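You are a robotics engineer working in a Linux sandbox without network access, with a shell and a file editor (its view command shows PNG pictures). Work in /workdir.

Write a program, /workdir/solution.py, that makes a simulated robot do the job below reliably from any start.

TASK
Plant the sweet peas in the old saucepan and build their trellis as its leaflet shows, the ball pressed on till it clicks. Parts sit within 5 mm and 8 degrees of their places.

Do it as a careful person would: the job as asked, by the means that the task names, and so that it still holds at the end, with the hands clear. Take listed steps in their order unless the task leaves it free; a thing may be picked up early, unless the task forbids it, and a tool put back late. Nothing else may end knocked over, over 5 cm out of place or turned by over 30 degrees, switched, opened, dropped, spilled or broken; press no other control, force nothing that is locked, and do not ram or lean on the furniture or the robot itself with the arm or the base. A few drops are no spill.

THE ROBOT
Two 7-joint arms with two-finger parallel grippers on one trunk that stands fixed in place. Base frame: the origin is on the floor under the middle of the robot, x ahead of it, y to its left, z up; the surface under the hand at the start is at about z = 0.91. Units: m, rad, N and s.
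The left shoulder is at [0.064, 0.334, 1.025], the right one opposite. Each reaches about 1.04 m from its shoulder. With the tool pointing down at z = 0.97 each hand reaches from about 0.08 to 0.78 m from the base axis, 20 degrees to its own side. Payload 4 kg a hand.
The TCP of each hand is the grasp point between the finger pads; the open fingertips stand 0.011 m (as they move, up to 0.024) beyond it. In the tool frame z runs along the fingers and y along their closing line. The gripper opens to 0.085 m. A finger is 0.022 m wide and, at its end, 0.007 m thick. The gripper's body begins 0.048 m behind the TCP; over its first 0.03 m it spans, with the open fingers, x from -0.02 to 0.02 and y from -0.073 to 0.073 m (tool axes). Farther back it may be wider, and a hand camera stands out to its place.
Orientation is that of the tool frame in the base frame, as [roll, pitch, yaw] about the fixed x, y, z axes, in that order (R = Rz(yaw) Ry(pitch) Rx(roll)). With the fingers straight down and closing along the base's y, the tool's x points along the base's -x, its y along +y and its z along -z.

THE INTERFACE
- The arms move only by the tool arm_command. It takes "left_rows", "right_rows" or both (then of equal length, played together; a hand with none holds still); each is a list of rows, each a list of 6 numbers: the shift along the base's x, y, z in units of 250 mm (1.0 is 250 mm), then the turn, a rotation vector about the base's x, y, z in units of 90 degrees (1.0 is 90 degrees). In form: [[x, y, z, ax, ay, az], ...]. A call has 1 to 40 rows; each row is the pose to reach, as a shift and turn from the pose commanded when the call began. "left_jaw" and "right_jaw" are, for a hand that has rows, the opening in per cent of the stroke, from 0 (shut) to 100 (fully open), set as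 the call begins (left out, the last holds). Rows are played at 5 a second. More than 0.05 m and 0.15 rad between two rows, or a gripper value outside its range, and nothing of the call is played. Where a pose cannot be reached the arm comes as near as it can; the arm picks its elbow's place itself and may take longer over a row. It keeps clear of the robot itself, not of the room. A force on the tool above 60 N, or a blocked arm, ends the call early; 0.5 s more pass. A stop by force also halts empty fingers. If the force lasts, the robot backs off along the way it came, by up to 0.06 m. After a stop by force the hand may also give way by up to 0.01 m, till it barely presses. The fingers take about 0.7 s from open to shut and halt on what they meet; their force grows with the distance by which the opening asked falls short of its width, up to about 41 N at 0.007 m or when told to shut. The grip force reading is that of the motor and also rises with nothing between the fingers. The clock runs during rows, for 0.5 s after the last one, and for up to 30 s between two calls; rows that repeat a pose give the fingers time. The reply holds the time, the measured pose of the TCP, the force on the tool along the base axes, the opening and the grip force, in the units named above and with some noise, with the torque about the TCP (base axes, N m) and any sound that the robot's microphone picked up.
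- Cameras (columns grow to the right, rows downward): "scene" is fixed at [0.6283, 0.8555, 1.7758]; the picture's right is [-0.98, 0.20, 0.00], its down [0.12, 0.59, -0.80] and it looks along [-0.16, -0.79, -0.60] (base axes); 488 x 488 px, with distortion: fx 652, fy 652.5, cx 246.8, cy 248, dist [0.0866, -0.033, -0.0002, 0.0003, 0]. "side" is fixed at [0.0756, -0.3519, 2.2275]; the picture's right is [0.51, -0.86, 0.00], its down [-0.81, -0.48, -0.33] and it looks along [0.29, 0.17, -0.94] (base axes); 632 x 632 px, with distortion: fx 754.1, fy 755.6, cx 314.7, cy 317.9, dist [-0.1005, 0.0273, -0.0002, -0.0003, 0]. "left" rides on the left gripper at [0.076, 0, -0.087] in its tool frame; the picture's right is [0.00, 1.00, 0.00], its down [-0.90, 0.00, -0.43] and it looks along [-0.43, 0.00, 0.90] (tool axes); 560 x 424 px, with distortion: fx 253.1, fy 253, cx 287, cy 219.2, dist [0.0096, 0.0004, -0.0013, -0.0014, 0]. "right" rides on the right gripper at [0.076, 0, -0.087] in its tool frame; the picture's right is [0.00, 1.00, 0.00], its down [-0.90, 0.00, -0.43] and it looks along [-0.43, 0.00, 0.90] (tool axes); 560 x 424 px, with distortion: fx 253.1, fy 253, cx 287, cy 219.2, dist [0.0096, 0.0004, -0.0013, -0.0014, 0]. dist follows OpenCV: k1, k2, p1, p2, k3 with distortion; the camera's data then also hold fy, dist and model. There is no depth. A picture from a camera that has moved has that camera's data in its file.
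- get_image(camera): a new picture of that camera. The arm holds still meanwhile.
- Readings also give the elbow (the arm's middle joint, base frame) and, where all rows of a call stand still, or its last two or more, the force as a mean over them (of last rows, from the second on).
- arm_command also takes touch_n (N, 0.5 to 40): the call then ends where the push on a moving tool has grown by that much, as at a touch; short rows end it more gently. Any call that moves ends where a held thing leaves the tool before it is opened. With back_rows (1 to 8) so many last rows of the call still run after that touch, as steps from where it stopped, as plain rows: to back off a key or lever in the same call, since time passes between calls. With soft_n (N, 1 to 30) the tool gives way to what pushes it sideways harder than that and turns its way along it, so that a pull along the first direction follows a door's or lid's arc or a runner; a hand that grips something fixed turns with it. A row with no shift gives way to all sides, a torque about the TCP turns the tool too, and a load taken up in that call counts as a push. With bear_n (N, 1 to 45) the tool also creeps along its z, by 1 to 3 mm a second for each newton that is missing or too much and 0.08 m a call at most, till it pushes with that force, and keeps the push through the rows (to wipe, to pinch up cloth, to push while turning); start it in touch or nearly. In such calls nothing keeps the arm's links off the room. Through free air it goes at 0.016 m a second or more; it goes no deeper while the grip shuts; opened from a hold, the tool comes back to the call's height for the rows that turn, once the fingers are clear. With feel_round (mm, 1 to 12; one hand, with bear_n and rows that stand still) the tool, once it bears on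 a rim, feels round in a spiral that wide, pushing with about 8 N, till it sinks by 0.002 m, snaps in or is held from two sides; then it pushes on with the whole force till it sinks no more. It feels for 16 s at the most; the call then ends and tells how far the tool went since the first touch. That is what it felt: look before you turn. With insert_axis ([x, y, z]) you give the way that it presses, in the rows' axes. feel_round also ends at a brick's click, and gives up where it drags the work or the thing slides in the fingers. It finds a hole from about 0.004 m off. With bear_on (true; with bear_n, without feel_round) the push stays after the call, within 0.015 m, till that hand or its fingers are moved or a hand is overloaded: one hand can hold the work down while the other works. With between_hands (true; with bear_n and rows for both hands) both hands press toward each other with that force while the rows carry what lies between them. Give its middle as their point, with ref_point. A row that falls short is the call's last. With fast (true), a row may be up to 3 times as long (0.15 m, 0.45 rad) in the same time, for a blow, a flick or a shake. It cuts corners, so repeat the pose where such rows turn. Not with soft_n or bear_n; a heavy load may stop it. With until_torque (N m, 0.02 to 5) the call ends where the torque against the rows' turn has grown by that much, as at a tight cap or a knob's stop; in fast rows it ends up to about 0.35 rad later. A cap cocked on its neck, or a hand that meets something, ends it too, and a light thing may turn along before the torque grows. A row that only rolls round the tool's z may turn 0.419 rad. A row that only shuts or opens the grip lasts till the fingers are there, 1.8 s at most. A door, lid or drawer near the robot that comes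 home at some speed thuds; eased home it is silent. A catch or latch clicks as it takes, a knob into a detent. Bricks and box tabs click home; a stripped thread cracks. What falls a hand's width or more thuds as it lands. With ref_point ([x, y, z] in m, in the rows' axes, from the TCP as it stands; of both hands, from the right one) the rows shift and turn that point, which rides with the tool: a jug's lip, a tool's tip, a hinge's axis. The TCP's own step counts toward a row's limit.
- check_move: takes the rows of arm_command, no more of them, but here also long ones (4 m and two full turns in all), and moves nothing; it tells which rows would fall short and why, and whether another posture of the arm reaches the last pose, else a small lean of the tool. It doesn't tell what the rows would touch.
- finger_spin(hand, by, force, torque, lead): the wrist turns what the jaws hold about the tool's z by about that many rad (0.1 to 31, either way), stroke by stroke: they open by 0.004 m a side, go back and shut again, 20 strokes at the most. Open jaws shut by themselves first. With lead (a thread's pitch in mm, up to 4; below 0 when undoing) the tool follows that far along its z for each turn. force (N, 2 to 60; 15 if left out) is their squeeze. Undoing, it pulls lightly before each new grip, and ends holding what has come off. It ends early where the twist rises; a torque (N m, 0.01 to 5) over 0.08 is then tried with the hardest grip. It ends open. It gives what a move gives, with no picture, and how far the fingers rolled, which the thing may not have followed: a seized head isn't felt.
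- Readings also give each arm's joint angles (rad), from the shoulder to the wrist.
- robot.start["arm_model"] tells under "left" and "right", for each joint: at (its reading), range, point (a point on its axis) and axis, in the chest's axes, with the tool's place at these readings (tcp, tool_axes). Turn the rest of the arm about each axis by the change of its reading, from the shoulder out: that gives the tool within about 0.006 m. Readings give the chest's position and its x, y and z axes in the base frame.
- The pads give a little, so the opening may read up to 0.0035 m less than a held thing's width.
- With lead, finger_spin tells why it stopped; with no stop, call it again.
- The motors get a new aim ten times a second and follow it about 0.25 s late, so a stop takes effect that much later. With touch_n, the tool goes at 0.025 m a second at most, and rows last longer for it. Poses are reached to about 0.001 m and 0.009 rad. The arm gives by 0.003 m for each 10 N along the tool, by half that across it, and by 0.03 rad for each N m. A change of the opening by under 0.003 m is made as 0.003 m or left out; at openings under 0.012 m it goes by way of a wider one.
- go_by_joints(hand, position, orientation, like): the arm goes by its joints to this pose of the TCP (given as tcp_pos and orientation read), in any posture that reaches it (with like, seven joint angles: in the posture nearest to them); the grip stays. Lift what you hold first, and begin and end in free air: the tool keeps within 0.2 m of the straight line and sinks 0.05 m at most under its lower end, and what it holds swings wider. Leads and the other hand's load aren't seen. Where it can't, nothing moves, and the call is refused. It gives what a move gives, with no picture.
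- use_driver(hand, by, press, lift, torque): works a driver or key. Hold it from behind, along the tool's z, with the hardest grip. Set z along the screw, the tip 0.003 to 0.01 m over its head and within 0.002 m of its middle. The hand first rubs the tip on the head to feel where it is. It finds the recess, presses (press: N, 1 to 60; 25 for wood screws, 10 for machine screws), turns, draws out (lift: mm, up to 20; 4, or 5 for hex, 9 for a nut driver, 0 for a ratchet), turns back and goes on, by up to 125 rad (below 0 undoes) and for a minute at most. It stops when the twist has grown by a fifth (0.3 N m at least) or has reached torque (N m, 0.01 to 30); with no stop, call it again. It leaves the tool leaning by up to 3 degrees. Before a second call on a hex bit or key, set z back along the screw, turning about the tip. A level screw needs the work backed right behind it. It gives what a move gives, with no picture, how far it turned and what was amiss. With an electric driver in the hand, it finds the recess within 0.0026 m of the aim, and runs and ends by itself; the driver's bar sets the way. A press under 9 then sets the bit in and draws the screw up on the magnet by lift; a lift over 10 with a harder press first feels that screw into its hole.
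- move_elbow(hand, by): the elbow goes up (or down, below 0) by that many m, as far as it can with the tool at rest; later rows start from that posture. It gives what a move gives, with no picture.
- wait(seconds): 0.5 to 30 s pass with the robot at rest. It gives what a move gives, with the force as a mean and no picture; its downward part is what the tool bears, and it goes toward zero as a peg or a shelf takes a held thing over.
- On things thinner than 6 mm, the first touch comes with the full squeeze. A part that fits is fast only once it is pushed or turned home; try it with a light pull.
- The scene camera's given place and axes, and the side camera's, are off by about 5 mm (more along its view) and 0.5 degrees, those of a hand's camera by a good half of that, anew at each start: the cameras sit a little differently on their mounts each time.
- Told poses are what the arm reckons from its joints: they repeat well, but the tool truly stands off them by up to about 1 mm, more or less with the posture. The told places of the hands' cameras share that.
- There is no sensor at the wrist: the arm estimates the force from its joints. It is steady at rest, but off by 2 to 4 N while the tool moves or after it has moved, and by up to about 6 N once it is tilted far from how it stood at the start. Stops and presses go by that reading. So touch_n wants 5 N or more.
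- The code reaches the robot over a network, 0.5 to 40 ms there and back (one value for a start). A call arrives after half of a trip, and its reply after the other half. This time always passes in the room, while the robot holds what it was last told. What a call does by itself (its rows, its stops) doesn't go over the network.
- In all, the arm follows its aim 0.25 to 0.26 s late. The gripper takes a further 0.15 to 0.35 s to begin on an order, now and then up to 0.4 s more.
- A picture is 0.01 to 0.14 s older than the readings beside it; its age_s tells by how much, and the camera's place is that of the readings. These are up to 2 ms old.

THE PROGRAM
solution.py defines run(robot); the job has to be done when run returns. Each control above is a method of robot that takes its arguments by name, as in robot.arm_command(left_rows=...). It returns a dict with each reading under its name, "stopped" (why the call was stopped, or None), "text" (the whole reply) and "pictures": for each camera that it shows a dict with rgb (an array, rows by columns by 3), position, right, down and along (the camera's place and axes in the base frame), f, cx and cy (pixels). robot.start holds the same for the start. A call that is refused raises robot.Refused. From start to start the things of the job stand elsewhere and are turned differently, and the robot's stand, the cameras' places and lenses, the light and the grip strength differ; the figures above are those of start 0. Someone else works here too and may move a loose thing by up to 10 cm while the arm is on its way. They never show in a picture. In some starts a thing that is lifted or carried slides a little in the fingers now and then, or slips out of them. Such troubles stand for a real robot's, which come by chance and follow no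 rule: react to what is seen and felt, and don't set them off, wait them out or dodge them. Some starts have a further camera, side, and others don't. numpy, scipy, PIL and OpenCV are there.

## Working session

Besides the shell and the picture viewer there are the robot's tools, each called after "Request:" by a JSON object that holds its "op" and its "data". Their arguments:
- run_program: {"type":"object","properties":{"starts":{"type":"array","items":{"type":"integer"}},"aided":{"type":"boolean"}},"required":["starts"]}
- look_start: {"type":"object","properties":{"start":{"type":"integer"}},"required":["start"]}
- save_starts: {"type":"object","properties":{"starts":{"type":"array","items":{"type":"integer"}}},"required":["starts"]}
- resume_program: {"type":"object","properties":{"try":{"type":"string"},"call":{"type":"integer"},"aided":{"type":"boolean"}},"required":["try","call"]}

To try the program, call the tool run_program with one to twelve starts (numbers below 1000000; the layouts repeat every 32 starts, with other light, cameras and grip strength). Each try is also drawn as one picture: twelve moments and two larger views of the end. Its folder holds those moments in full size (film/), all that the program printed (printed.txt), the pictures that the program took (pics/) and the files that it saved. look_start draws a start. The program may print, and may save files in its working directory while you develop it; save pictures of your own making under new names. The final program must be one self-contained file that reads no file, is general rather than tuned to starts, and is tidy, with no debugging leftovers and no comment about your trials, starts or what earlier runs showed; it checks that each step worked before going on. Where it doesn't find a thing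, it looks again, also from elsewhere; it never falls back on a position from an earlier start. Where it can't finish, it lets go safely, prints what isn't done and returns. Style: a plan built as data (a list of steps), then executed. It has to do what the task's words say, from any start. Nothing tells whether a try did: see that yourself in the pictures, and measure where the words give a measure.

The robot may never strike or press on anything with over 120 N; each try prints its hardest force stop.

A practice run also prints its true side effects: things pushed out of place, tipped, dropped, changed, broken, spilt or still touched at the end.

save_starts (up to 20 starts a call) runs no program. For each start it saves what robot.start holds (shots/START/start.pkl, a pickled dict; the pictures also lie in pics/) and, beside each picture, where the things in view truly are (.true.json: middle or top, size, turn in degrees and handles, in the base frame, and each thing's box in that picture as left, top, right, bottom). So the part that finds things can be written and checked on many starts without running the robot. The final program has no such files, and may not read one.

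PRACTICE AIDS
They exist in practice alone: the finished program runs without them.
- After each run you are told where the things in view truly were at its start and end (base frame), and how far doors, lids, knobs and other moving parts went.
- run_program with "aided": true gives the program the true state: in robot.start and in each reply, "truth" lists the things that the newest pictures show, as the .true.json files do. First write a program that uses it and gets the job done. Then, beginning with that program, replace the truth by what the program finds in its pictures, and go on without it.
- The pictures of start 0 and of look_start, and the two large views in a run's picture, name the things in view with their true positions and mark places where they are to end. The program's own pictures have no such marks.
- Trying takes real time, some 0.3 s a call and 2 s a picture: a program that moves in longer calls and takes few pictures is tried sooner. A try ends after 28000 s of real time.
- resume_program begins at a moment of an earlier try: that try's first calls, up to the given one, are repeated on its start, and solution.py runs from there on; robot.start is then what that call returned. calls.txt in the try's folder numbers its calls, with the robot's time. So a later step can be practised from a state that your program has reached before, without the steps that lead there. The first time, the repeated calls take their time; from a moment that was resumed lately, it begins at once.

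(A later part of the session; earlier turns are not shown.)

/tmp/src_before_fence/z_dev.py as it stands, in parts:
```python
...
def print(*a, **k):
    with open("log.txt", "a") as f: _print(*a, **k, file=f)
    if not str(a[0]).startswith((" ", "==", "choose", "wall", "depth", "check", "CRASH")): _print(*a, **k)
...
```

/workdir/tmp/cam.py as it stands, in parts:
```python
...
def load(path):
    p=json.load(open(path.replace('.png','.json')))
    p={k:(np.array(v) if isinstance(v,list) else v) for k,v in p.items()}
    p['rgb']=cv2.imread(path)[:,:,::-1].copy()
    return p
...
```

```bash
cd /workdir/tmp && python - <<'E'
import pickle,numpy as np
np.set_printoptions(precision=2,suppress=True,linewidth=220)
O=pickle.load(open('qe2.pkl','rb'))
ex=np.array([o[4][0] for o in O]); dev=np.array([o[0] for o in O])
for lo,hi in ((-1,-.25),(-.25,-.2),(-.2,-.17),(-.17,-.15),(-.15,-.13),(-.13,-.1),(-.1,-.05),(-.05,0),(0,1)):
    m=(ex>=lo)&(ex<hi); print(lo,hi,m.sum(),'max dev %.3f'%(dev[m].max() if m.any() else 0), (dev[m]>0.04).sum())
for o in sorted([o for o in O if -0.27<o[4][0]<-0.115],key=lambda o:o[4][0]): print('%.3f'%o[0],o[1],o[2],o[3][0],o[4],'wr',o[6],'st %.3f'%o[9],o[10])
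E
```

```text
-1 -0.25 15 max dev 0.232 9
-0.25 -0.2 44 max dev 0.030 0
-0.2 -0.17 63 max dev 0.141 2
-0.17 -0.15 57 max dev 0.015 0
-0.15 -0.13 53 max dev 0.025 0
-0.13 -0.1 149 max dev 0.022 0
-0.1 -0.05 409 max dev 0.024 0
-0.05 0 870 max dev 0.027 0
0 1 6150 max dev 0.063 1
0.207 054_start82 252 r [-0.26 -0.25  1.29] wr [ 0.05 -0.23  1.35] st 0.027 [-0.27 -0.89 -0.38  2.2  -1.84  0.53 -1.4 ]
0.004 054_start416 249 l [-0.25  0.19  1.28] wr [-0.26 -0.12  1.24] st 0.068 [-0.47 -0.92 -1.95  1.25 -0.15  0.94 -1.61]
0.008 054_start80 56 r [-0.24 -0.27  1.32] wr [ 0.06 -0.17  1.27] st 0.082 [-0.23 -0.8  -0.78  2.35 -0.17  0.6  -1.9 ]
0.005 057_start183 381 r [-0.23 -0.36  1.32] wr [ 0.04 -0.21  1.31] st 0.065 [ 0.1  -0.77 -0.57  2.3   0.43  0.33 -0.86]
0.001 055_start462 257 r [-0.23 -0.28  1.32] wr [ 0.07 -0.21  1.33] st 0.018 [-0.2  -0.78 -0.52  2.24 -1.87  0.38 -1.61]
0.008 057_start185 405 r [-0.23 -0.37  1.32] wr [ 0.04 -0.21  1.31] st 0.064 [ 0.11 -0.77 -0.55  2.31  0.44  0.33 -0.86]
0.003 055_start453 416 r [-0.23 -0.37  1.32] wr [ 0.03 -0.21  1.31] st 0.064 [ 0.13 -0.77 -0.57  2.3   0.49  0.36 -0.92]
0.005 055_start461 405 r [-0.23 -0.38  1.32] wr [ 0.03 -0.21  1.31] st 0.064 [ 0.13 -0.77 -0.57  2.3   0.5   0.36 -0.93]
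0.001 055_start462 404 r [-0.23 -0.38  1.32] wr [ 0.03 -0.21  1.31] st 0.063 [ 0.14 -0.77 -0.58  2.3   0.52  0.37 -0.96]
0.001 057_start176 154 r [-0.23 -0.26  1.32] wr [ 0.02 -0.32  1.5 ] st 0.016 [-0.24 -0.79 -0.01  1.76  1.2  -0.31  0.2 ]
0.008 054_start416 222 l [-0.23  0.31  1.33] wr [0.04 0.37 1.47] st 0.082 [-0.09 -0.77  0.13  1.88 -0.41  1.34  0.95]
0.007 059_start28 309 r [-0.23 -0.3   1.33] wr [ 0.05 -0.18  1.4 ] st 0.074 [-0.11 -0.76 -0.56  2.01  0.07  0.79  1.14]
0.008 057_start177 471 r [-0.23 -0.36  1.33] wr [ 0.08 -0.32  1.34] st 0.043 [ 0.1  -0.76 -0.04  2.3  -1.02  0.55  1.05]
0.017 057_start177 472 r [-0.23 -0.37  1.33] wr [ 0.08 -0.32  1.31] st 0.031 [ 0.11 -0.76 -0.04  2.4  -1.11  0.43  1.15]
0.010 054_start86 445 r [-0.23 -0.27  1.33] wr [ 0.07 -0.34  1.42] st 0.064 [-0.23 -0.77  0.02  2.03 -1.14  1.11  1.11]
0.007 054_start87 428 r [-0.22 -0.32  1.34] wr [ 0.09 -0.35  1.38] st 0.030 [-0.04 -0.74  0.06  2.16  1.94 -0.71  1.23]
0.013 053_start407 436 r [-0.22 -0.26  1.33] wr [ 0.08 -0.34  1.38] st 0.038 [-0.25 -0.76  0.02  2.18  1.83 -0.85  1.3 ]
0.012 057_start482 393 r [-0.22 -0.32  1.34] wr [ 0.09 -0.32  1.38] st 0.054 [-0.04 -0.73 -0.04  2.17 -0.96  0.66  0.97]
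0.002 057_start185 404 r [-0.22 -0.36  1.34] wr [ 0.05 -0.21  1.39] st 0.085 [ 0.1  -0.73 -0.46  2.07  0.12  0.7  -0.46]
0.006 059_start28 310 r [-0.22 -0.32  1.34] wr [ 0.06 -0.2   1.41] st 0.085 [-0.05 -0.72 -0.45  1.99 -0.04  0.69  1.21]
0.009 057_start482 394 r [-0.22 -0.37  1.34] wr [ 0.09 -0.32  1.31] st 0.028 [ 0.12 -0.73 -0.02  2.4  -1.14  0.42  1.2 ]
0.004 054_start80 55 r [-0.22 -0.26  1.33] wr [ 0.08 -0.17  1.3 ] st 0.078 [-0.26 -0.73 -0.75  2.28 -0.18  0.71 -1.48]
0.011 054_start86 392 r [-0.21 -0.19  1.31] wr [ 0.08 -0.32  1.31] st 0.056 [-0.48 -0.81 -0.09  2.4  -1.33  0.96  1.41]
0.009 057_start183 442 r [-0.21 -0.35  1.34] wr [ 0.04 -0.18  1.43] st 0.035 [ 0.04 -0.7  -0.54  1.91  0.47  0.46  2.36]
0.002 055_start462 403 r [-0.21 -0.36  1.34] wr [ 0.06 -0.21  1.37] st 0.071 [ 0.1  -0.7  -0.44  2.12  0.58  0.67 -0.9 ]
0.009 053_start407 394 r [-0.21 -0.21  1.32] wr [ 0.04 -0.21  1.51] st 0.011 [-0.45 -0.78 -0.31  1.65  1.21 -0.19 -0.48]
0.006 054_start87 408 r [-0.21 -0.34  1.35] wr [ 0.09 -0.26  1.29] st 0.037 [ 0.02 -0.69 -0.36  2.42  0.73  0.13  2.6 ]
0.008 054_start86 296 r [-0.21 -0.37  1.35] wr [ 0.04 -0.19  1.41] st 0.062 [ 0.12 -0.69 -0.54  1.98  0.2   0.82  1.01]
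0.017 053_start416 316 r [-0.21 -0.2   1.32] wr [ 0.1  -0.25  1.28] st 0.058 [-0.46 -0.78 -0.44  2.44 -0.83  0.66  2.12]
0.006 054_start87 289 r [-0.21 -0.34  1.35] wr [ 0.06 -0.19  1.41] st 0.075 [ 0.02 -0.68 -0.52  1.96  0.12  0.77  1.01]
0.003 057_start183 301 r [-0.21 -0.34  1.35] wr [ 0.05 -0.18  1.43] st 0.068 [ 0.03 -0.68 -0.52  1.91  0.12  0.77  1.01]
0.006 054_start416 250 l [-0.21  0.22  1.33] wr [-0.27 -0.09  1.35] st 0.058 [-0.45 -0.74 -2.03  1.08 -0.25  0.95 -1.41]
0.003 057_start185 395 r [-0.21 -0.35  1.35] wr [ 0.05 -0.22  1.46] st 0.046 [ 0.07 -0.68 -0.38  1.83 -0.22  1.07 -0.06]
0.012 055_start462 310 r [-0.21 -0.35  1.35] wr [ 0.05 -0.17  1.41] st 0.072 [ 0.05 -0.67 -0.58  1.96 -2.94 -0.88 -2.19]
0.030 053_start405 390 r [-0.21 -0.41  1.34] wr [ 0.1  -0.38  1.42] st 0.069 [-2.77  0.72 -2.83  2.03 -0.54  0.91  2.31]
0.005 055_start453 415 r [-0.2  -0.34  1.35] wr [ 0.08 -0.2   1.35] st 0.070 [ 0.01 -0.67 -0.53  2.17  0.52  0.69 -1.06]
0.000 055_start460 433 r [-0.2  -0.2   1.33] wr [ 0.07 -0.35  1.37] st 0.068 [-0.47 -0.77  0.06  2.21 -1.43  1.32 -1.72]
0.007 057_start176 153 r [-0.2  -0.29  1.35] wr [ 0.07 -0.32  1.5 ] st 0.019 [-0.16 -0.68 -0.02  1.76  1.05 -0.1   0.09]
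0.006 054_start87 290 r [-0.2  -0.35  1.35] wr [ 0.07 -0.2   1.41] st 0.081 [ 0.04 -0.67 -0.47  1.98  0.13  0.68  1.04]
0.004 057_start183 302 r [-0.2  -0.35  1.35] wr [ 0.07 -0.2   1.41] st 0.081 [ 0.05 -0.67 -0.46  1.98  0.14  0.68  1.03]
0.001 053_start407 296 r [-0.2  -0.35  1.35] wr [ 0.07 -0.2   1.41] st 0.081 [ 0.05 -0.67 -0.46  1.98  0.14  0.69  1.03]
0.004 054_start86 297 r [-0.2  -0.36  1.35] wr [ 0.06 -0.2   1.41] st 0.081 [ 0.1  -0.67 -0.45  1.99  0.18  0.7   0.99]
0.012 055_start462 311 r [-0.2  -0.37  1.35] wr [ 0.06 -0.2   1.41] st 0.082 [ 0.11 -0.67 -0.45  1.99 -2.94 -0.71 -2.17]
0.003 054_start85 299 r [-0.2  -0.41  1.35] wr [ 0.03 -0.2   1.35] st 0.051 [ 0.28 -0.7  -0.55  2.16 -2.65 -0.88 -1.04]
0.001 055_start459 477 r [-0.2  -0.4   1.35] wr [ 0.08 -0.49  1.46] st 0.071 [ 0.24 -0.7   0.55  1.83 -0.74  1.23 -2.06]
0.006 053_start407 295 r [-0.2  -0.34  1.36] wr [ 0.08 -0.19  1.4 ] st 0.062 [ 0.01 -0.65 -0.5   2.    0.19  0.81  1.07]
0.009 054_start84 323 r [-0.2  -0.31  1.36] wr [ 0.07 -0.28  1.51] st 0.091 [-0.1  -0.66 -0.16  1.69  2.87 -1.15  0.17]
0.009 053_start407 435 r [-0.2  -0.28  1.35] wr [ 0.12 -0.31  1.35] st 0.025 [-0.22 -0.67 -0.13  2.25  1.54 -0.69  1.55]
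0.011 054_start84 434 r [-0.2  -0.3   1.36] wr [ 0.09 -0.18  1.42] st 0.076 [-0.13 -0.65 -0.54  1.94  0.41  0.62  2.38]
0.141 053_start416 172 r [-0.2  -0.23  1.34] wr [ 0.11 -0.22  1.4 ] st 0.028 [-0.38 -0.7  -0.43  2.03  0.99  0.1   1.85]
0.002 054_start80 58 r [-0.2  -0.26  1.35] wr [ 0.11 -0.21  1.31] st 0.076 [-0.29 -0.67 -0.58  2.29 -0.32  0.78 -1.32]
0.016 054_start81 474 r [-0.2  -0.36  1.36] wr [ 0.04 -0.18  1.48] st 0.059 [ 0.08 -0.65 -0.5   1.73  0.01  1.01  2.78]
0.007 055_start453 479 r [-0.19 -0.34  1.36] wr [ 0.1  -0.34  1.47] st 0.059 [ 0.01 -0.65  0.05  1.85 -0.89  1.12  0.91]
0.002 054_start80 54 r [-0.19 -0.26  1.35] wr [ 0.11 -0.17  1.32] st 0.076 [-0.29 -0.67 -0.71  2.21 -0.18  0.81 -1.07]
0.003 055_start460 218 r [-0.19 -0.38  1.36] wr [ 0.1  -0.28  1.37] st 0.011 [ 0.18 -0.66 -0.16  2.19  1.11 -0.02  1.66]
0.001 053_start419 174 r [-0.19 -0.25  1.35] wr [ 0.12 -0.29  1.37] st 0.010 [-0.32 -0.68 -0.22  2.18 -1.99 -0.34 -1.36]
0.001 053_start385 436 r [-0.19 -0.35  1.36] wr [ 0.07 -0.23  1.47] st 0.053 [ 0.06 -0.64 -0.34  1.83 -0.04  0.87 -0.18]
0.006 054_start87 427 r [-0.19 -0.33  1.36] wr [ 0.12 -0.32  1.35] st 0.020 [-0.02 -0.64 -0.06  2.23  1.61 -0.58  1.53]
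0.005 054_start83 304 r [-0.19 -0.33  1.36] wr [ 0.09 -0.44  1.43] st 0.073 [-0.03 -0.65  0.39  1.97  2.74 -1.3   0.96]
0.001 054_start84 192 r [-0.19 -0.16  1.31] wr [ 0.12 -0.21  1.35] st 0.093 [-0.63 -0.8  -0.53  2.19  2.67 -1.03  0.13]
0.012 059_start28 308 r [-0.19 -0.27  1.36] wr [ 0.1  -0.14  1.34] st 0.055 [-0.27 -0.65 -0.81  2.12  0.36  0.9   1.31]
0.013 053_start405 394 r [-0.19 -0.43  1.35] wr [ 0.12 -0.37  1.36] st 0.056 [-2.71  0.69 -2.8   2.19 -0.76  0.63  1.8 ]
0.013 055_start462 456 r [-0.19 -0.34  1.36] wr [ 0.05 -0.18  1.5 ] st 0.067 [ 0.01 -0.63 -0.49  1.66  0.1   0.76  2.76]
0.002 054_start82 215 r [-0.19 -0.22  1.35] wr [ 0.12 -0.26  1.4 ] st 0.015 [-0.42 -0.69 -0.33  2.05 -2.02  0.26 -1.96]
0.002 054_start85 308 r [-0.19 -0.39  1.36] wr [ 0.05 -0.18  1.37] st 0.075 [ 0.22 -0.64 -0.59  2.1  -2.61 -0.88 -1.46]
0.013 057_start181 339 r [-0.19 -0.32  1.37] wr [ 0.09 -0.2   1.28] st 0.036 [-0.06 -0.62 -0.65  2.36 -1.27 -0.71  0.33]
0.005 057_start480 398 r [-0.19 -0.34  1.36] wr [ 0.12 -0.33  1.31] st 0.024 [ 0.03 -0.63  0.    2.38 -1.35  0.49  1.47]
0.015 054_start84 432 r [-0.19 -0.31  1.36] wr [ 0.09 -0.18  1.45] st 0.070 [-0.1  -0.62 -0.52  1.84  0.41  0.69  2.42]
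0.007 055_start462 402 r [-0.19 -0.35  1.36] wr [ 0.1  -0.24  1.44] st 0.082 [ 0.06 -0.63 -0.31  1.93  0.63  0.98 -0.85]
0.008 055_start459 117 l [-0.19  0.34  1.37] wr [0.12 0.37 1.39] st 0.050 [ 0.01 -0.63  0.16  2.1  -0.76  1.    1.06]
0.009 054_start85 332 r [-0.19 -0.39  1.36] wr [ 0.05 -0.2   1.45] st 0.015 [ 0.2  -0.64 -0.45  1.86 -1.27 -0.34 -2.63]
0.017 057_start481 387 l [-0.19  0.3   1.36] wr [0.11 0.38 1.41] st 0.080 [-0.16 -0.63  0.15  2.05 -0.92  1.14  2.66]
0.005 054_start416 493 r [-0.19 -0.32  1.37] wr [ 0.12 -0.33  1.31] st 0.030 [-0.08 -0.63  0.01  2.38 -1.37  0.59  1.51]
0.001 055_start461 454 r [-0.19 -0.32  1.37] wr [ 0.06 -0.2   1.51] st 0.061 [-0.05 -0.62 -0.43  1.63  0.15  1.1  -0.44]
0.006 053_start384 388 r [-0.18 -0.3   1.37] wr [ 0.12 -0.33  1.31] st 0.032 [-0.15 -0.62 -0.05  2.38 -1.41  0.63  1.52]
0.002 054_start416 542 r [-0.18 -0.33  1.37] wr [ 0.12 -0.36  1.43] st 0.049 [-0.   -0.62  0.09  1.99 -1.1   0.95  1.16]
0.003 053_start352 394 r [-0.18 -0.29  1.37] wr [ 0.12 -0.33  1.31] st 0.033 [-0.17 -0.62 -0.05  2.38 -1.41  0.64  1.53]
0.006 053_start352 388 r [-0.18 -0.29  1.37] wr [ 0.12 -0.33  1.31] st 0.034 [-0.18 -0.62 -0.05  2.38 -1.41  0.65  1.53]
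0.006 057_start177 470 r [-0.18 -0.37  1.37] wr [ 0.13 -0.33  1.4 ] st 0.068 [ 0.15 -0.63  0.04  2.09 -0.79  0.83  0.95]
0.015 057_start184 429 r [-0.18 -0.34  1.37] wr [ 0.07 -0.18  1.47] st 0.051 [ 0.03 -0.61 -0.5   1.76  0.06  0.9   2.75]
0.007 054_start82 251 r [-0.18 -0.24  1.36] wr [ 0.13 -0.24  1.33] st 0.034 [-0.39 -0.66 -0.48  2.25 -1.63  0.66 -1.49]
0.001 055_start462 309 r [-0.18 -0.29  1.37] wr [ 0.09 -0.14  1.34] st 0.055 [-0.19 -0.61 -0.82  2.1  -2.71 -0.94 -1.92]
0.010 057_start176 155 r [-0.18 -0.24  1.36] wr [ 0.09 -0.34  1.48] st 0.017 [-0.38 -0.65 -0.01  1.82  1.57 -0.52  0.35]
0.018 053_start405 395 r [-0.18 -0.41  1.36] wr [ 0.13 -0.36  1.31] st 0.024 [-2.75  0.65 -2.77  2.36 -1.09  0.4   1.4 ]
0.007 054_start86 444 r [-0.18 -0.29  1.37] wr [ 0.13 -0.34  1.4 ] st 0.051 [-0.18 -0.61 -0.01  2.09 -1.28  0.98  1.33]
0.006 057_start187 370 r [-0.18 -0.39  1.37] wr [ 0.08 -0.24  1.28] st 0.011 [ 0.23 -0.62 -0.43  2.43  2.24 -0.13 -1.48]
0.005 057_start184 379 r [-0.18 -0.26  1.37] wr [ 0.12 -0.34  1.31] st 0.041 [-0.29 -0.62 -0.05  2.38 -1.42  0.76  1.56]
0.008 057_start178 415 l [-0.18  0.3   1.37] wr [0.13 0.23 1.36] st 0.023 [-0.14 -0.6  -0.44  2.15 -1.51  0.49  2.85]
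0.007 057_start176 171 r [-0.18 -0.21  1.35] wr [ 0.14 -0.21  1.39] st 0.069 [-0.5  -0.68 -0.55  2.05  2.87 -1.02 -0.09]
0.003 055_start453 433 r [-0.18 -0.37  1.37] wr [ 0.1  -0.22  1.33] st 0.055 [ 0.14 -0.6  -0.43  2.26  0.39  0.46 -0.78]
0.001 055_start462 228 r [-0.18 -0.25  1.36] wr [ 0.13 -0.18  1.36] st 0.023 [-0.34 -0.62 -0.64  2.09 -1.44 -0.5  -1.72]
0.001 054_start85 309 r [-0.18 -0.37  1.37] wr [ 0.06 -0.17  1.38] st 0.073 [ 0.16 -0.6  -0.62  2.03 -2.58 -0.88 -1.88]
0.001 053_start352 153 r [-0.17 -0.22  1.35] wr [ 0.12 -0.27  1.27] st 0.034 [-0.48 -0.66 -0.41  2.47 -0.83  0.18 -1.98]
0.007 053_start224 389 r [-0.17 -0.25  1.36] wr [ 0.12 -0.33  1.31] st 0.042 [-0.36 -0.63 -0.11  2.38 -1.45  0.79  1.57]
0.003 057_start183 441 r [-0.17 -0.36  1.37] wr [ 0.08 -0.18  1.37] st 0.021 [ 0.11 -0.59 -0.59  2.08  1.1   0.47  1.7 ]
0.006 054_start84 451 r [-0.17 -0.41  1.36] wr [-0.02 -0.18  1.5 ] st 0.081 [ 0.31 -0.62 -0.57  1.63  0.7   1.19  2.2 ]
0.004 054_start416 492 r [-0.17 -0.33  1.37] wr [ 0.14 -0.35  1.41] st 0.066 [-0.02 -0.59  0.08  2.03 -1.01  0.91  1.15]
0.001 054_start82 254 r [-0.17 -0.41  1.37] wr [ 0.08 -0.23  1.35] st 0.011 [ 0.32 -0.62 -0.34  2.22 -1.29 -0.27 -1.85]
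0.084 059_start28 224 r [-0.17 -0.31  1.37] wr [ 0.14 -0.26  1.42] st 0.021 [-0.13 -0.58 -0.27  1.98  2.42  0.07  1.43]
0.006 053_start416 384 r [-0.17 -0.22  1.36] wr [ 0.13 -0.22  1.28] st 0.058 [-0.46 -0.65 -0.64  2.37 -0.37  0.7   1.9 ]
0.005 057_start185 457 r [-0.17 -0.26  1.37] wr [ 0.1  -0.29  1.52] st 0.065 [-0.32 -0.61 -0.15  1.67 -0.65  1.12 -2.61]
0.001 054_start80 53 r [-0.17 -0.26  1.37] wr [ 0.13 -0.18  1.34] st 0.074 [-0.32 -0.6  -0.68  2.14 -0.19  0.91 -0.66]
0.010 054_start84 340 r [-0.17 -0.31  1.38] wr [ 0.12 -0.28  1.5 ] st 0.050 [-0.09 -0.58 -0.17  1.73  2.41 -0.46 -0.38]
0.009 057_start482 448 r [-0.17 -0.35  1.38] wr [ 0.05 -0.17  1.5 ] st 0.046 [ 0.06 -0.57 -0.54  1.65  0.33  0.78  2.55]
0.012 054_start86 409 r [-0.17 -0.26  1.37] wr [ 0.14 -0.28  1.33] st 0.054 [-0.3  -0.6  -0.3   2.29 -0.94  0.96  1.45]
0.002 054_start80 183 r [-0.17 -0.16  1.34] wr [ 0.14 -0.21  1.39] st 0.073 [-0.65 -0.73 -0.55  2.05  2.73 -1.08  0.08]
0.005 057_start480 449 r [-0.17 -0.33  1.38] wr [ 0.08 -0.15  1.42] st 0.036 [-0.02 -0.57 -0.67  1.88  0.63  0.6  -0.98]
0.011 055_start462 455 r [-0.17 -0.35  1.38] wr [ 0.08 -0.18  1.44] st 0.045 [ 0.08 -0.57 -0.51  1.85  0.39  0.58  2.46]
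0.005 059_start28 327 r [-0.17 -0.33  1.38] wr [ 0.11 -0.2   1.42] st 0.059 [-0.03 -0.57 -0.47  1.94 -0.33  0.38  1.02]
0.001 057_start177 522 r [-0.17 -0.36  1.38] wr [ 0.06 -0.2   1.51] st 0.058 [ 0.11 -0.58 -0.42  1.63  0.3   1.13  2.57]
0.008 057_start481 452 r [-0.17 -0.39  1.37] wr [ 0.07 -0.22  1.47] st 0.053 [ 0.24 -0.59 -0.36  1.8   0.22  0.91  2.66]
0.005 057_start176 152 r [-0.17 -0.32  1.38] wr [ 0.12 -0.33  1.5 ] st 0.028 [-0.09 -0.58 -0.03  1.76  0.9   0.1  -0.02]
0.010 054_start80 384 r [-0.17 -0.24  1.37] wr [ 0.14 -0.17  1.34] st 0.071 [-0.41 -0.62 -0.74  2.13 -0.99  0.93  0.9 ]
0.008 054_start85 331 r [-0.17 -0.36  1.38] wr [ 0.07 -0.17  1.43] st 0.041 [ 0.11 -0.57 -0.56  1.88 -1.91 -0.6  -2.66]
0.003 054_start83 437 r [-0.17 -0.3   1.38] wr [ 0.1  -0.46  1.42] st 0.062 [-0.17 -0.59  0.44  1.98 -1.28  1.41 -1.28]
0.003 055_start462 256 r [-0.17 -0.28  1.37] wr [ 0.14 -0.23  1.32] st 0.022 [-0.24 -0.58 -0.5   2.28 -1.63  0.5  -1.61]
0.002 054_start84 166 r [-0.17 -0.16  1.34] wr [ 0.14 -0.21  1.39] st 0.072 [-0.66 -0.73 -0.55  2.04  2.73 -1.09  0.07]
0.002 054_start87 288 r [-0.17 -0.32  1.38] wr [ 0.1  -0.16  1.38] st 0.044 [-0.07 -0.56 -0.67  2.01  0.35  1.1   1.11]
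0.015 053_start289 535 r [-0.17 -0.37  1.38] wr [ 0.08 -0.21  1.48] st 0.054 [ 0.17 -0.58 -0.38  1.75  0.16  0.96  2.72]
0.001 057_start183 398 r [-0.17 -0.34  1.38] wr [ 0.09 -0.17  1.32] st 0.058 [ 0.03 -0.56 -0.68  2.22  0.33  0.51 -0.12]
0.003 054_start87 410 r [-0.17 -0.34  1.38] wr [ 0.13 -0.25  1.33] st 0.017 [ 0.   -0.56 -0.32  2.27  1.02 -0.11  2.17]
0.001 055_start462 258 r [-0.17 -0.29  1.38] wr [ 0.13 -0.21  1.32] st 0.011 [-0.22 -0.57 -0.58  2.24 -1.99 -0.16 -1.63]
0.011 055_start459 439 r [-0.16 -0.33  1.38] wr [ 0.13 -0.32  1.48] st 0.105 [-0.04 -0.56 -0.04  1.8   0.24  1.61 -1.82]
< truncated lines 133-181 >
...84 153 r [-0.15 -0.31  1.39] wr [ 0.15 -0.34  1.48] st 0.013 [-0.13 -0.52  0.    1.79  1.13 -0.27  1.64]
0.002 054_start85 311 r [-0.15 -0.34  1.39] wr [ 0.1  -0.14  1.41] st 0.067 [ 0.03 -0.5  -0.68  1.9  -2.53 -0.87 -2.71]
0.012 053_start384 179 l [-0.15  0.53  1.33] wr [0.13 0.42 1.42] st 0.065 [ 0.75 -0.76  0.4   1.99 -2.71 -0.26  1.96]
0.002 055_start459 167 r [-0.15 -0.2   1.37] wr [ 0.16 -0.23  1.41] st 0.071 [-0.58 -0.61 -0.53  1.98  2.79 -1.14  0.1 ]
0.001 054_start80 59 r [-0.15 -0.27  1.39] wr [ 0.16 -0.27  1.34] st 0.073 [-0.33 -0.53 -0.39  2.22 -0.43  0.94 -0.78]
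0.007 054_start416 215 l [-0.15  0.31  1.39] wr [0.12 0.47 1.39] st 0.075 [-0.12 -0.52  0.49  2.03 -0.79  1.3   1.41]
0.005 054_start86 295 r [-0.15 -0.34  1.39] wr [ 0.09 -0.14  1.34] st 0.034 [ 0.   -0.5  -0.78  2.11  0.52  1.03  1.1 ]
0.005 055_start461 117 l [-0.14  0.45  1.37] wr [0.13 0.29 1.39] st 0.023 [ 0.52 -0.6   0.01  2.12 -0.26  0.77  1.77]
0.006 055_start461 404 r [-0.14 -0.39  1.39] wr [ 0.09 -0.18  1.41] st 0.073 [ 0.25 -0.52 -0.49  1.97  0.49  0.98 -1.1 ]
0.003 057_start184 188 r [-0.14 -0.23  1.38] wr [ 0.15 -0.16  1.3 ] st 0.030 [-0.51 -0.56 -0.88  2.21  2.18 -0.07  0.4 ]
0.010 054_start91 394 l [-0.14  0.42  1.38] wr [0.06 0.18 1.39] st 0.058 [ 0.4  -0.55 -0.52  2.02  0.39  0.86  2.3 ]
0.006 054_start86 391 r [-0.14 -0.23  1.38] wr [ 0.16 -0.31  1.37] st 0.078 [-0.49 -0.57 -0.25  2.14 -0.74  1.13  0.77]
0.003 054_start84 341 r [-0.14 -0.33  1.39] wr [ 0.15 -0.28  1.49] st 0.012 [-0.05 -0.5  -0.17  1.77  1.99  0.24 -0.95]
0.004 055_start462 302 r [-0.14 -0.25  1.38] wr [ 0.12 -0.13  1.27] st 0.054 [-0.41 -0.53 -1.07  2.24 -2.47 -1.01 -1.68]
0.006 059_start28 301 r [-0.14 -0.25  1.39] wr [ 0.12 -0.13  1.27] st 0.051 [-0.41 -0.53 -1.07  2.24  0.67  1.01  1.47]
0.010 057_start184 51 r [-0.14 -0.24  1.38] wr [ 0.17 -0.21  1.38] st 0.053 [-0.43 -0.54 -0.6   2.04 -0.34  1.17  1.26]
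0.007 053_start384 387 r [-0.14 -0.32  1.39] wr [ 0.17 -0.33  1.45] st 0.072 [-0.06 -0.5  -0.02  1.88 -0.92  1.01  1.01]
0.009 053_start417 437 r [-0.14 -0.41  1.39] wr [ 0.08 -0.2   1.48] st 0.054 [ 0.33 -0.53 -0.38  1.75  0.34  1.    2.53]
0.004 059_start28 418 r [-0.14 -0.3   1.39] wr [ 0.13 -0.14  1.42] st 0.055 [-0.18 -0.49 -0.72  1.86  0.08  1.    0.43]
0.021 053_start405 389 r [-0.14 -0.45  1.38] wr [ 0.14 -0.32  1.43] st 0.062 [-2.54  0.58 -2.91  1.98 -0.35  0.67  2.02]
0.010 057_start184 189 r [-0.14 -0.28  1.39] wr [ 0.14 -0.18  1.3 ] st 0.012 [-0.26 -0.5  -0.77  2.24  1.71  0.47  0.83]
0.005 057_start184 187 r [-0.14 -0.19  1.37] wr [ 0.16 -0.16  1.3 ] st 0.054 [-0.63 -0.6  -0.94  2.19  2.41 -0.34  0.18]
0.002 054_start84 322 r [-0.14 -0.27  1.39] wr [ 0.13 -0.37  1.52] st 0.096 [-0.33 -0.52  0.06  1.66  2.53 -1.43  0.73]
0.007 055_start458 429 r [-0.14 -0.36  1.39] wr [ 0.08 -0.15  1.44] st 0.051 [ 0.13 -0.49 -0.63  1.8   1.08  1.05  2.19]
0.003 055_start455 297 r [-0.14 -0.4   1.39] wr [ 0.12 -0.23  1.39] st 0.063 [ 0.31 -0.52 -0.28  2.05  0.88  1.31  1.75]
0.001 054_start85 298 r [-0.14 -0.4   1.39] wr [ 0.1  -0.2   1.33] st 0.031 [ 0.29 -0.51 -0.49  2.23 -2.34 -0.74 -1.31]
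0.006 055_start459 188 r [-0.14 -0.23  1.38] wr [ 0.17 -0.28  1.35] st 0.073 [-0.51 -0.55 -0.4   2.2   2.51 -0.92  0.52]
0.007 053_start419 173 r [-0.14 -0.26  1.39] wr [ 0.17 -0.33  1.36] st -0.002 [-0.37 -0.52 -0.16  2.16 -1.92 -0.16 -1.32]
0.002 057_start181 55 r [-0.14 -0.39  1.39] wr [ 0.16 -0.28  1.38] st 0.078 [ 0.28 -0.51 -0.09  2.12  0.01  1.15  0.97]
0.005 054_start83 416 r [-0.14 -0.34  1.4 ] wr [ 0.17 -0.4   1.38] st 0.086 [-0.   -0.49  0.25  2.09 -0.75  1.32 -0.98]
0.003 053_start402 210 r [-0.14 -0.29  1.4 ] wr [ 0.17 -0.23  1.39] st 0.014 [-0.21 -0.49 -0.45  2.02 -1.09 -0.19 -1.97]
0.002 055_start461 422 r [-0.14 -0.38  1.39] wr [ 0.09 -0.17  1.32] st 0.051 [ 0.22 -0.49 -0.63  2.2   0.49  0.61 -0.48]
0.003 057_start187 439 r [-0.14 -0.38  1.39] wr [ 0.17 -0.44  1.43] st 0.042 [ 0.23 -0.51  0.46  1.92 -1.01  0.98 -1.85]
0.017 055_start458 168 r [-0.13 -0.48  1.37] wr [ 0.16 -0.38  1.35] st 0.012 [ 0.64 -0.64  0.43  2.21 -1.59 -0.48 -1.62]
0.004 057_start177 469 r [-0.13 -0.37  1.4 ] wr [ 0.17 -0.34  1.45] st 0.083 [ 0.2  -0.49  0.12  1.88 -0.56  1.12  0.85]
0.006 053_start416 385 r [-0.13 -0.23  1.38] wr [ 0.16 -0.19  1.28] st 0.059 [-0.51 -0.53 -0.86  2.29  0.06  0.78  1.72]
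0.025 053_start405 385 r [-0.13 -0.43  1.38] wr [ 0.16 -0.32  1.42] st 0.061 [-2.58  0.55 -2.89  2.   -0.46  0.65  2.15]
0.008 053_start224 388 r [-0.13 -0.29  1.4 ] wr [ 0.17 -0.34  1.45] st 0.077 [-0.23 -0.49 -0.06  1.88 -1.01  1.12  1.11]
0.012 054_start84 430 r [-0.13 -0.31  1.4 ] wr [ 0.17 -0.24  1.43] st 0.063 [-0.13 -0.48 -0.37  1.91  0.25  0.8   2.31]
0.002 054_start82 322 r [-0.13 -0.3   1.4 ] wr [ 0.14 -0.22  1.53] st 0.014 [-0.17 -0.47 -0.41  1.57 -2.03  0.27 -0.55]
0.001 059_start28 443 r [-0.13 -0.31  1.4 ] wr [ 0.08 -0.18  1.59] st 0.063 [-0.13 -0.47 -0.54  1.31 -0.04  1.18 -0.23]
0.001 055_start459 461 r [-0.13 -0.37  1.4 ] wr [ 0.18 -0.4   1.44] st 0.070 [ 0.19 -0.49  0.32  1.9  -0.9   0.97 -2.01]
0.006 054_start83 49 r [-0.13 -0.44  1.38] wr [ 0.15 -0.36  1.49] st 0.099 [ 0.51 -0.56  0.24  1.78  0.22  1.76  2.64]
0.006 059_start28 47 r [-0.13 -0.33  1.4 ] wr [ 0.18 -0.31  1.38] st 0.077 [-0.05 -0.47 -0.11  2.1  -0.12  1.12  1.31]
0.003 055_start453 164 r [-0.13 -0.24  1.39] wr [ 0.16 -0.12  1.36] st 0.064 [ 2.77  0.51  2.32  2.02 -0.02  0.79  2.63]
0.009 053_start407 419 r [-0.13 -0.29  1.4 ] wr [ 0.18 -0.25  1.36] st 0.012 [-0.22 -0.47 -0.38  2.12  1.41 -0.43  1.6 ]
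0.003 057_start480 387 r [-0.13 -0.35  1.4 ] wr [ 0.16 -0.37  1.52] st 0.065 [ 0.07 -0.47  0.15  1.63 -0.41  1.25  0.6 ]
0.004 057_start480 415 r [-0.13 -0.33  1.4 ] wr [ 0.17 -0.29  1.32] st 0.023 [-0.05 -0.47 -0.19  2.28 -1.03  0.66  1.11]
0.004 057_start178 156 r [-0.13 -0.33  1.4 ] wr [ 0.16 -0.22  1.37] st 0.014 [-0.04 -0.46 -0.43  2.09 -1.11 -0.31 -1.97]
0.003 055_start456 350 r [-0.13 -0.37  1.4 ] wr [ 0.13 -0.2   1.44] st 0.010 [ 0.17 -0.47 -0.4   1.88 -0.95  0.06  0.08]
0.004 053_start407 415 r [-0.13 -0.3   1.4 ] wr [ 0.18 -0.24  1.36] st 0.010 [-0.17 -0.47 -0.4   2.12  1.09 -0.1   1.63]
0.004 055_start459 131 l [-0.13  0.36  1.4 ] wr [0.17 0.27 1.37] st 0.055 [ 0.13 -0.47 -0.18  2.13 -0.75  0.73  1.61]
0.001 055_start461 240 r [-0.13 -0.36  1.4 ] wr [ 0.12 -0.16  1.38] st 0.013 [ 0.12 -0.46 -0.6   2.02  2.06  0.04  1.23]
0.003 057_start177 167 r [-0.13 -0.23  1.39] wr [ 0.17 -0.14  1.36] st 0.058 [ 2.74  0.52  2.36  2.03 -0.1   0.77  2.76]
0.001 059_start28 167 r [-0.13 -0.33  1.4 ] wr [ 0.17 -0.25  1.39] st 0.012 [-0.04 -0.46 -0.32  2.05  0.95 -0.25  1.57]
0.004 053_start416 597 r [-0.13 -0.33  1.4 ] wr [ 0.15 -0.31  1.54] st 0.080 [-0.01 -0.46 -0.06  1.56 -0.45  1.17 -2.69]
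0.004 057_start178 247 r [-0.13 -0.27  1.4 ] wr [ 0.17 -0.26  1.31] st 0.017 [-0.35 -0.48 -0.46  2.29 -1.74  0.43 -1.48]
0.001 053_start384 405 r [-0.13 -0.3   1.4 ] wr [ 0.18 -0.3   1.32] st 0.031 [-0.17 -0.46 -0.22  2.28 -1.09  0.76  1.17]
0.004 057_start183 399 r [-0.13 -0.34  1.4 ] wr [ 0.12 -0.16  1.32] st 0.051 [-0.   -0.45 -0.74  2.18  0.29  0.61  0.24]
0.009 054_start80 385 r [-0.13 -0.22  1.38] wr [ 0.14 -0.17  1.22] st 0.027 [-0.58 -0.53 -1.11  2.44 -1.5   0.62  1.4 ]
0.001 057_start176 390 r [-0.13 -0.22  1.38] wr [ 0.14 -0.17  1.22] st 0.027 [-0.59 -0.53 -1.11  2.44 -1.5   0.62  1.41]
0.001 054_start82 321 r [-0.13 -0.31  1.4 ] wr [ 0.14 -0.19  1.52] st 0.025 [-0.15 -0.46 -0.5   1.56 -2.24 -0.11 -1.04]
0.008 055_start455 193 r [-0.13 -0.24  1.39] wr [ 0.18 -0.21  1.33] st 0.021 [-0.46 -0.5  -0.69  2.17  2.07  0.28  0.85]
0.003 054_start81 314 r [-0.13 -0.31  1.4 ] wr [ 0.12 -0.11  1.43] st 0.044 [-0.17 -0.45 -0.85  1.79 -2.55 -1.3  -2.01]
0.001 054_start83 418 r [-0.13 -0.33  1.4 ] wr [ 0.18 -0.42  1.38] st 0.080 [-0.02 -0.46  0.31  2.1  -1.05  1.26 -0.99]
0.003 053_start352 375 r [-0.13 -0.35  1.4 ] wr [ 0.11 -0.27  1.59] st 0.059 [ 0.06 -0.46 -0.19  1.38 -0.35  1.4   0.26]
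0.002 057_start480 157 r [-0.13 -0.26  1.39] wr [ 0.18 -0.25  1.46] st 0.010 [-0.41 -0.49 -0.42  1.79  1.15 -0.27  1.76]
0.003 053_start352 411 r [-0.13 -0.3   1.4 ] wr [ 0.18 -0.3   1.32] st 0.033 [-0.18 -0.46 -0.22  2.28 -1.08  0.78  1.15]
0.003 055_start463 450 r [-0.13 -0.43  1.39] wr [ 0.17 -0.39  1.3 ] st 0.048 [ 0.47 -0.53  0.48  2.35 -1.33  0.87 -1.7 ]
0.007 054_start82 216 r [-0.13 -0.22  1.39] wr [ 0.17 -0.31  1.37] st 0.014 [-0.57 -0.54 -0.3   2.13 -1.63  0.45 -1.78]
0.004 054_start81 422 r [-0.13 -0.3   1.4 ] wr [ 0.15 -0.41  1.31] st 0.064 [-0.17 -0.47  0.29  2.32 -1.28  1.13  1.79]
0.005 057_start176 156 r [-0.12 -0.23  1.39] wr [ 0.15 -0.37  1.46] st 0.026 [-0.51 -0.52 -0.02  1.88  1.94 -0.74  0.5 ]
0.002 054_start83 262 r [-0.12 -0.33  1.4 ] wr [ 0.18 -0.37  1.46] st 0.066 [-0.04 -0.45  0.11  1.85  2.67 -1.14  0.77]
0.006 054_start86 361 l [-0.12  0.37  1.4 ] wr [0.17 0.31 1.48] st 0.065 [ 0.21 -0.47  0.    1.78 -0.19  1.49  1.64]
0.003 055_start455 296 r [-0.12 -0.4   1.4 ] wr [ 0.12 -0.21  1.34] st 0.040 [ 0.35 -0.48 -0.4   2.2   0.93  1.01  1.68]
0.006 057_start185 232 r [-0.12 -0.23  1.39] wr [ 0.19 -0.24  1.37] st 0.012 [-0.52 -0.51 -0.56  2.06  2.02  0.15  1.26]
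0.004 055_start462 231 r [-0.12 -0.27  1.4 ] wr [ 0.19 -0.25  1.39] st 0.010 [-0.37 -0.47 -0.43  2.03 -0.76  0.43 -1.9 ]
0.007 054_start83 267 l [-0.12  0.43  1.39] wr [0.08 0.23 1.52] st 0.012 [ 0.47 -0.51 -0.25  1.65 -0.84 -0.38  0.78]
0.002 054_start84 154 r [-0.12 -0.27  1.4 ] wr [ 0.17 -0.38  1.45] st 0.012 [-0.36 -0.48  0.02  1.9   1.75 -0.51  1.44]
0.002 054_start85 438 r [-0.12 -0.33  1.4 ] wr [ 0.16 -0.36  1.53] st 0.056 [-0.02 -0.45  0.08  1.59 -0.56  1.12  0.64]
0.002 054_start91 458 r [-0.12 -0.39  1.4 ] wr [ 0.18 -0.44  1.46] st 0.050 [ 0.3  -0.48  0.48  1.82 -0.88  1.04 -1.97]
0.001 053_start419 175 r [-0.12 -0.29  1.4 ] wr [ 0.18 -0.21  1.34] st 0.027 [-0.24 -0.45 -0.58  2.14 -2.1  -0.63 -1.51]
0.001 053_start224 158 r [-0.12 -0.22  1.39] wr [ 0.13 -0.4   1.36] st 0.052 [-0.59 -0.54  0.08  2.2  -1.02  0.76 -1.68]
0.005 054_start82 320 r [-0.12 -0.31  1.4 ] wr [ 0.13 -0.16  1.52] st 0.051 [-0.14 -0.44 -0.6   1.54 -2.44 -0.49 -1.52]
0.002 057_start178 318 r [-0.12 -0.31  1.4 ] wr [ 0.16 -0.22  1.29] st 0.013 [-0.13 -0.44 -0.56  2.33 -1.59  0.83  0.05]
0.003 055_start452 425 r [-0.12 -0.29  1.4 ] wr [ 0.16 -0.31  1.54] st 0.056 [-0.24 -0.45 -0.14  1.58 -0.65  1.13 -2.54]
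0.001 053_start352 332 r [-0.12 -0.36  1.4 ] wr [ 0.15 -0.21  1.44] st 0.011 [ 0.14 -0.45 -0.34  1.87 -0.68  0.18  0.41]
0.000 057_start178 249 r [-0.12 -0.32  1.4 ] wr [ 0.17 -0.27  1.31] st 0.010 [-0.09 -0.44 -0.3   2.31 -2.02 -0.28 -1.38]
0.002 054_start81 303 r [-0.12 -0.31  1.4 ] wr [ 0.12 -0.14  1.28] st 0.038 [-0.15 -0.43 -0.94  2.25 -2.36 -0.83 -1.61]
0.004 054_start80 169 r [-0.12 -0.26  1.4 ] wr [ 0.17 -0.34  1.48] st 0.015 [-0.38 -0.47 -0.1   1.79  2.13  0.25  0.77]
0.002 054_start82 214 r [-0.12 -0.32  1.4 ] wr [ 0.18 -0.21  1.41] st 0.034 [-0.11 -0.44 -0.47  1.96 -2.05 -0.5  -1.96]
0.001 057_start181 341 r [-0.12 -0.31  1.4 ] wr [ 0.17 -0.18  1.38] st 0.023 [-0.15 -0.44 -0.6   2.   -0.82  0.08  0.32]
0.002 054_start80 50 r [-0.12 -0.26  1.4 ] wr [ 0.17 -0.19  1.49] st 0.071 [-0.41 -0.47 -0.6   1.65  0.    1.45 -0.51]
0.015 057_start480 172 r [-0.12 -0.2   1.38] wr [ 0.16 -0.3   1.29] st 0.041 [-0.67 -0.56 -0.42  2.37  1.91 -0.68  1.31]
0.004 059_start28 151 r [-0.12 -0.33  1.41] wr [ 0.18 -0.24  1.46] st 0.014 [-0.06 -0.44 -0.32  1.82  1.95  0.32  1.07]
0.002 054_start87 411 r [-0.12 -0.33  1.41] wr [ 0.18 -0.26  1.36] st 0.011 [-0.02 -0.44 -0.28  2.13  1.31 -0.34  1.74]
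0.003 054_start85 420 r [-0.12 -0.32  1.41] wr [ 0.18 -0.34  1.49] st 0.066 [-0.08 -0.44  0.    1.75 -0.52  0.92  0.05]
0.003 059_start28 270 r [-0.12 -0.32  1.41] wr [ 0.14 -0.15  1.39] st 0.032 [-0.08 -0.43 -0.71  1.95  0.51  0.73  2.18]
0.006 055_start462 268 r [-0.12 -0.32  1.41] wr [ 0.14 -0.15  1.39] st 0.045 [-0.08 -0.43 -0.72  1.95 -2.63 -0.73 -0.96]
0.002 057_start178 212 r [-0.12 -0.28  1.4 ] wr [ 0.17 -0.25  1.28] st 0.010 [-0.32 -0.45 -0.52  2.36 -0.88  0.23 -1.83]
0.001 057_start178 317 r [-0.12 -0.31  1.41] wr [ 0.16 -0.19  1.34] st 0.009 [-0.13 -0.43 -0.62  2.13 -1.9   0.31 -0.58]
0.003 055_start455 306 r [-0.12 -0.39  1.4 ] wr [ 0.1  -0.18  1.48] st 0.086 [ 0.32 -0.46 -0.42  1.73  0.78  1.34  1.96]
0.005 054_start83 370 r [-0.12 -0.36  1.41] wr [ 0.15 -0.19  1.41] st 0.078 [ 0.11 -0.43 -0.48  1.95 -0.22  1.28 -1.96]
0.003 055_start462 329 r [-0.12 -0.37  1.4 ] wr [ 0.17 -0.25  1.45] st 0.031 [ 0.17 -0.44 -0.21  1.87 -2.52 -0.17 -2.27]
0.011 057_start480 158 r [-0.12 -0.22  1.39] wr [ 0.18 -0.32  1.39] st 0.012 [-0.6  -0.52 -0.28  2.08  1.46 -0.38  1.58]
0.006 053_start407 285 r [-0.12 -0.31  1.41] wr [ 0.11 -0.14  1.28] st 0.039 [-0.16 -0.43 -0.98  2.24  0.8   0.87  1.49]
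0.001 055_start462 421 r [-0.12 -0.36  1.4 ] wr [ 0.16 -0.24  1.32] st 0.050 [ 0.14 -0.44 -0.29  2.25  0.19  0.61 -0.17]
0.002 059_start28 420 r [-0.12 -0.3   1.41] wr [ 0.15 -0.16  1.49] st 0.062 [-0.2  -0.43 -0.64  1.65 -0.08  0.85 -0.19]
0.001 054_start82 256 r [-0.12 -0.36  1.41] wr [ 0.16 -0.25  1.31] st 0.014 [ 0.12 -0.44 -0.29  2.29 -1.64 -0.4  -1.7 ]
0.002 054_start91 426 r [-0.12 -0.35  1.41] wr [ 0.2  -0.34  1.43] st 0.011 [ 0.07 -0.44  0.06  1.93  0.82  0.   -1.21]
0.012 053_start224 171 r [-0.12 -0.19  1.38] wr [ 0.17 -0.31  1.34] st 0.008 [-0.7  -0.57 -0.36  2.23 -1.2  -0.05 -2.31]
0.001 053_start407 417 r [-0.12 -0.3   1.41] wr [ 0.19 -0.26  1.37] st 0.011 [-0.21 -0.44 -0.37  2.08  1.12 -0.22  1.63]
0.001 059_start28 328 r [-0.12 -0.33  1.41] wr [ 0.17 -0.2   1.43] st 0.029 [-0.03 -0.43 -0.48  1.88 -0.66  0.07  0.87]
0.002 054_start85 333 r [-0.12 -0.39  1.4 ] wr [ 0.13 -0.2   1.43] st 0.016 [ 0.31 -0.46 -0.35  1.91 -0.79  0.07 -2.55]
0.002 054_start87 278 r [-0.12 -0.31  1.41] wr [ 0.11 -0.14  1.28] st 0.039 [-0.15 -0.42 -0.97  2.24  0.8   0.87  1.49]
0.004 054_start416 510 r [-0.12 -0.35  1.41] wr [ 0.19 -0.32  1.32] st 0.030 [ 0.07 -0.43  0.01  2.27 -1.03  0.76  1.13]
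0.013 055_start455 41 r [-0.12 -0.3   1.41] wr [ 0.11 -0.12  1.27] st 0.034 [-0.23 -0.43 -1.1   2.24  0.54  0.57 -2.72]
0.004 057_start178 316 r [-0.12 -0.31  1.41] wr [ 0.16 -0.16  1.4 ] st 0.026 [-0.13 -0.42 -0.68  1.92 -2.22 -0.21 -1.21]
0.002 055_start459 353 r [-0.12 -0.41  1.4 ] wr [ 0.15 -0.26  1.48] st 0.075 [ 0.4  -0.48 -0.08  1.79 -0.09  0.95  0.07]
0.001 054_start83 419 r [-0.12 -0.33  1.41] wr [ 0.18 -0.43  1.37] st 0.074 [-0.05 -0.44  0.36  2.11 -1.35  1.2  -1.  ]
0.006 054_start82 319 r [-0.12 -0.31  1.41] wr [ 0.12 -0.14  1.52] st 0.059 [-0.13 -0.42 -0.7   1.53 -2.64 -0.86 -2.  ]
0.001 054_start86 315 r [-0.12 -0.36  1.41] wr [ 0.15 -0.19  1.39] st 0.063 [ 0.13 -0.43 -0.47  2.01  0.28  0.89  0.04]
0.003 057_start183 292 r [-0.12 -0.31  1.41] wr [ 0.12 -0.14  1.28] st 0.039 [-0.16 -0.42 -0.98  2.24  0.8   0.87  1.49]
0.000 057_start178 211 r [-0.12 -0.36  1.41] wr [ 0.11 -0.2   1.24] st 0.014 [ 0.11 -0.42 -0.67  2.47 -1.27 -0.34 -1.99]
```

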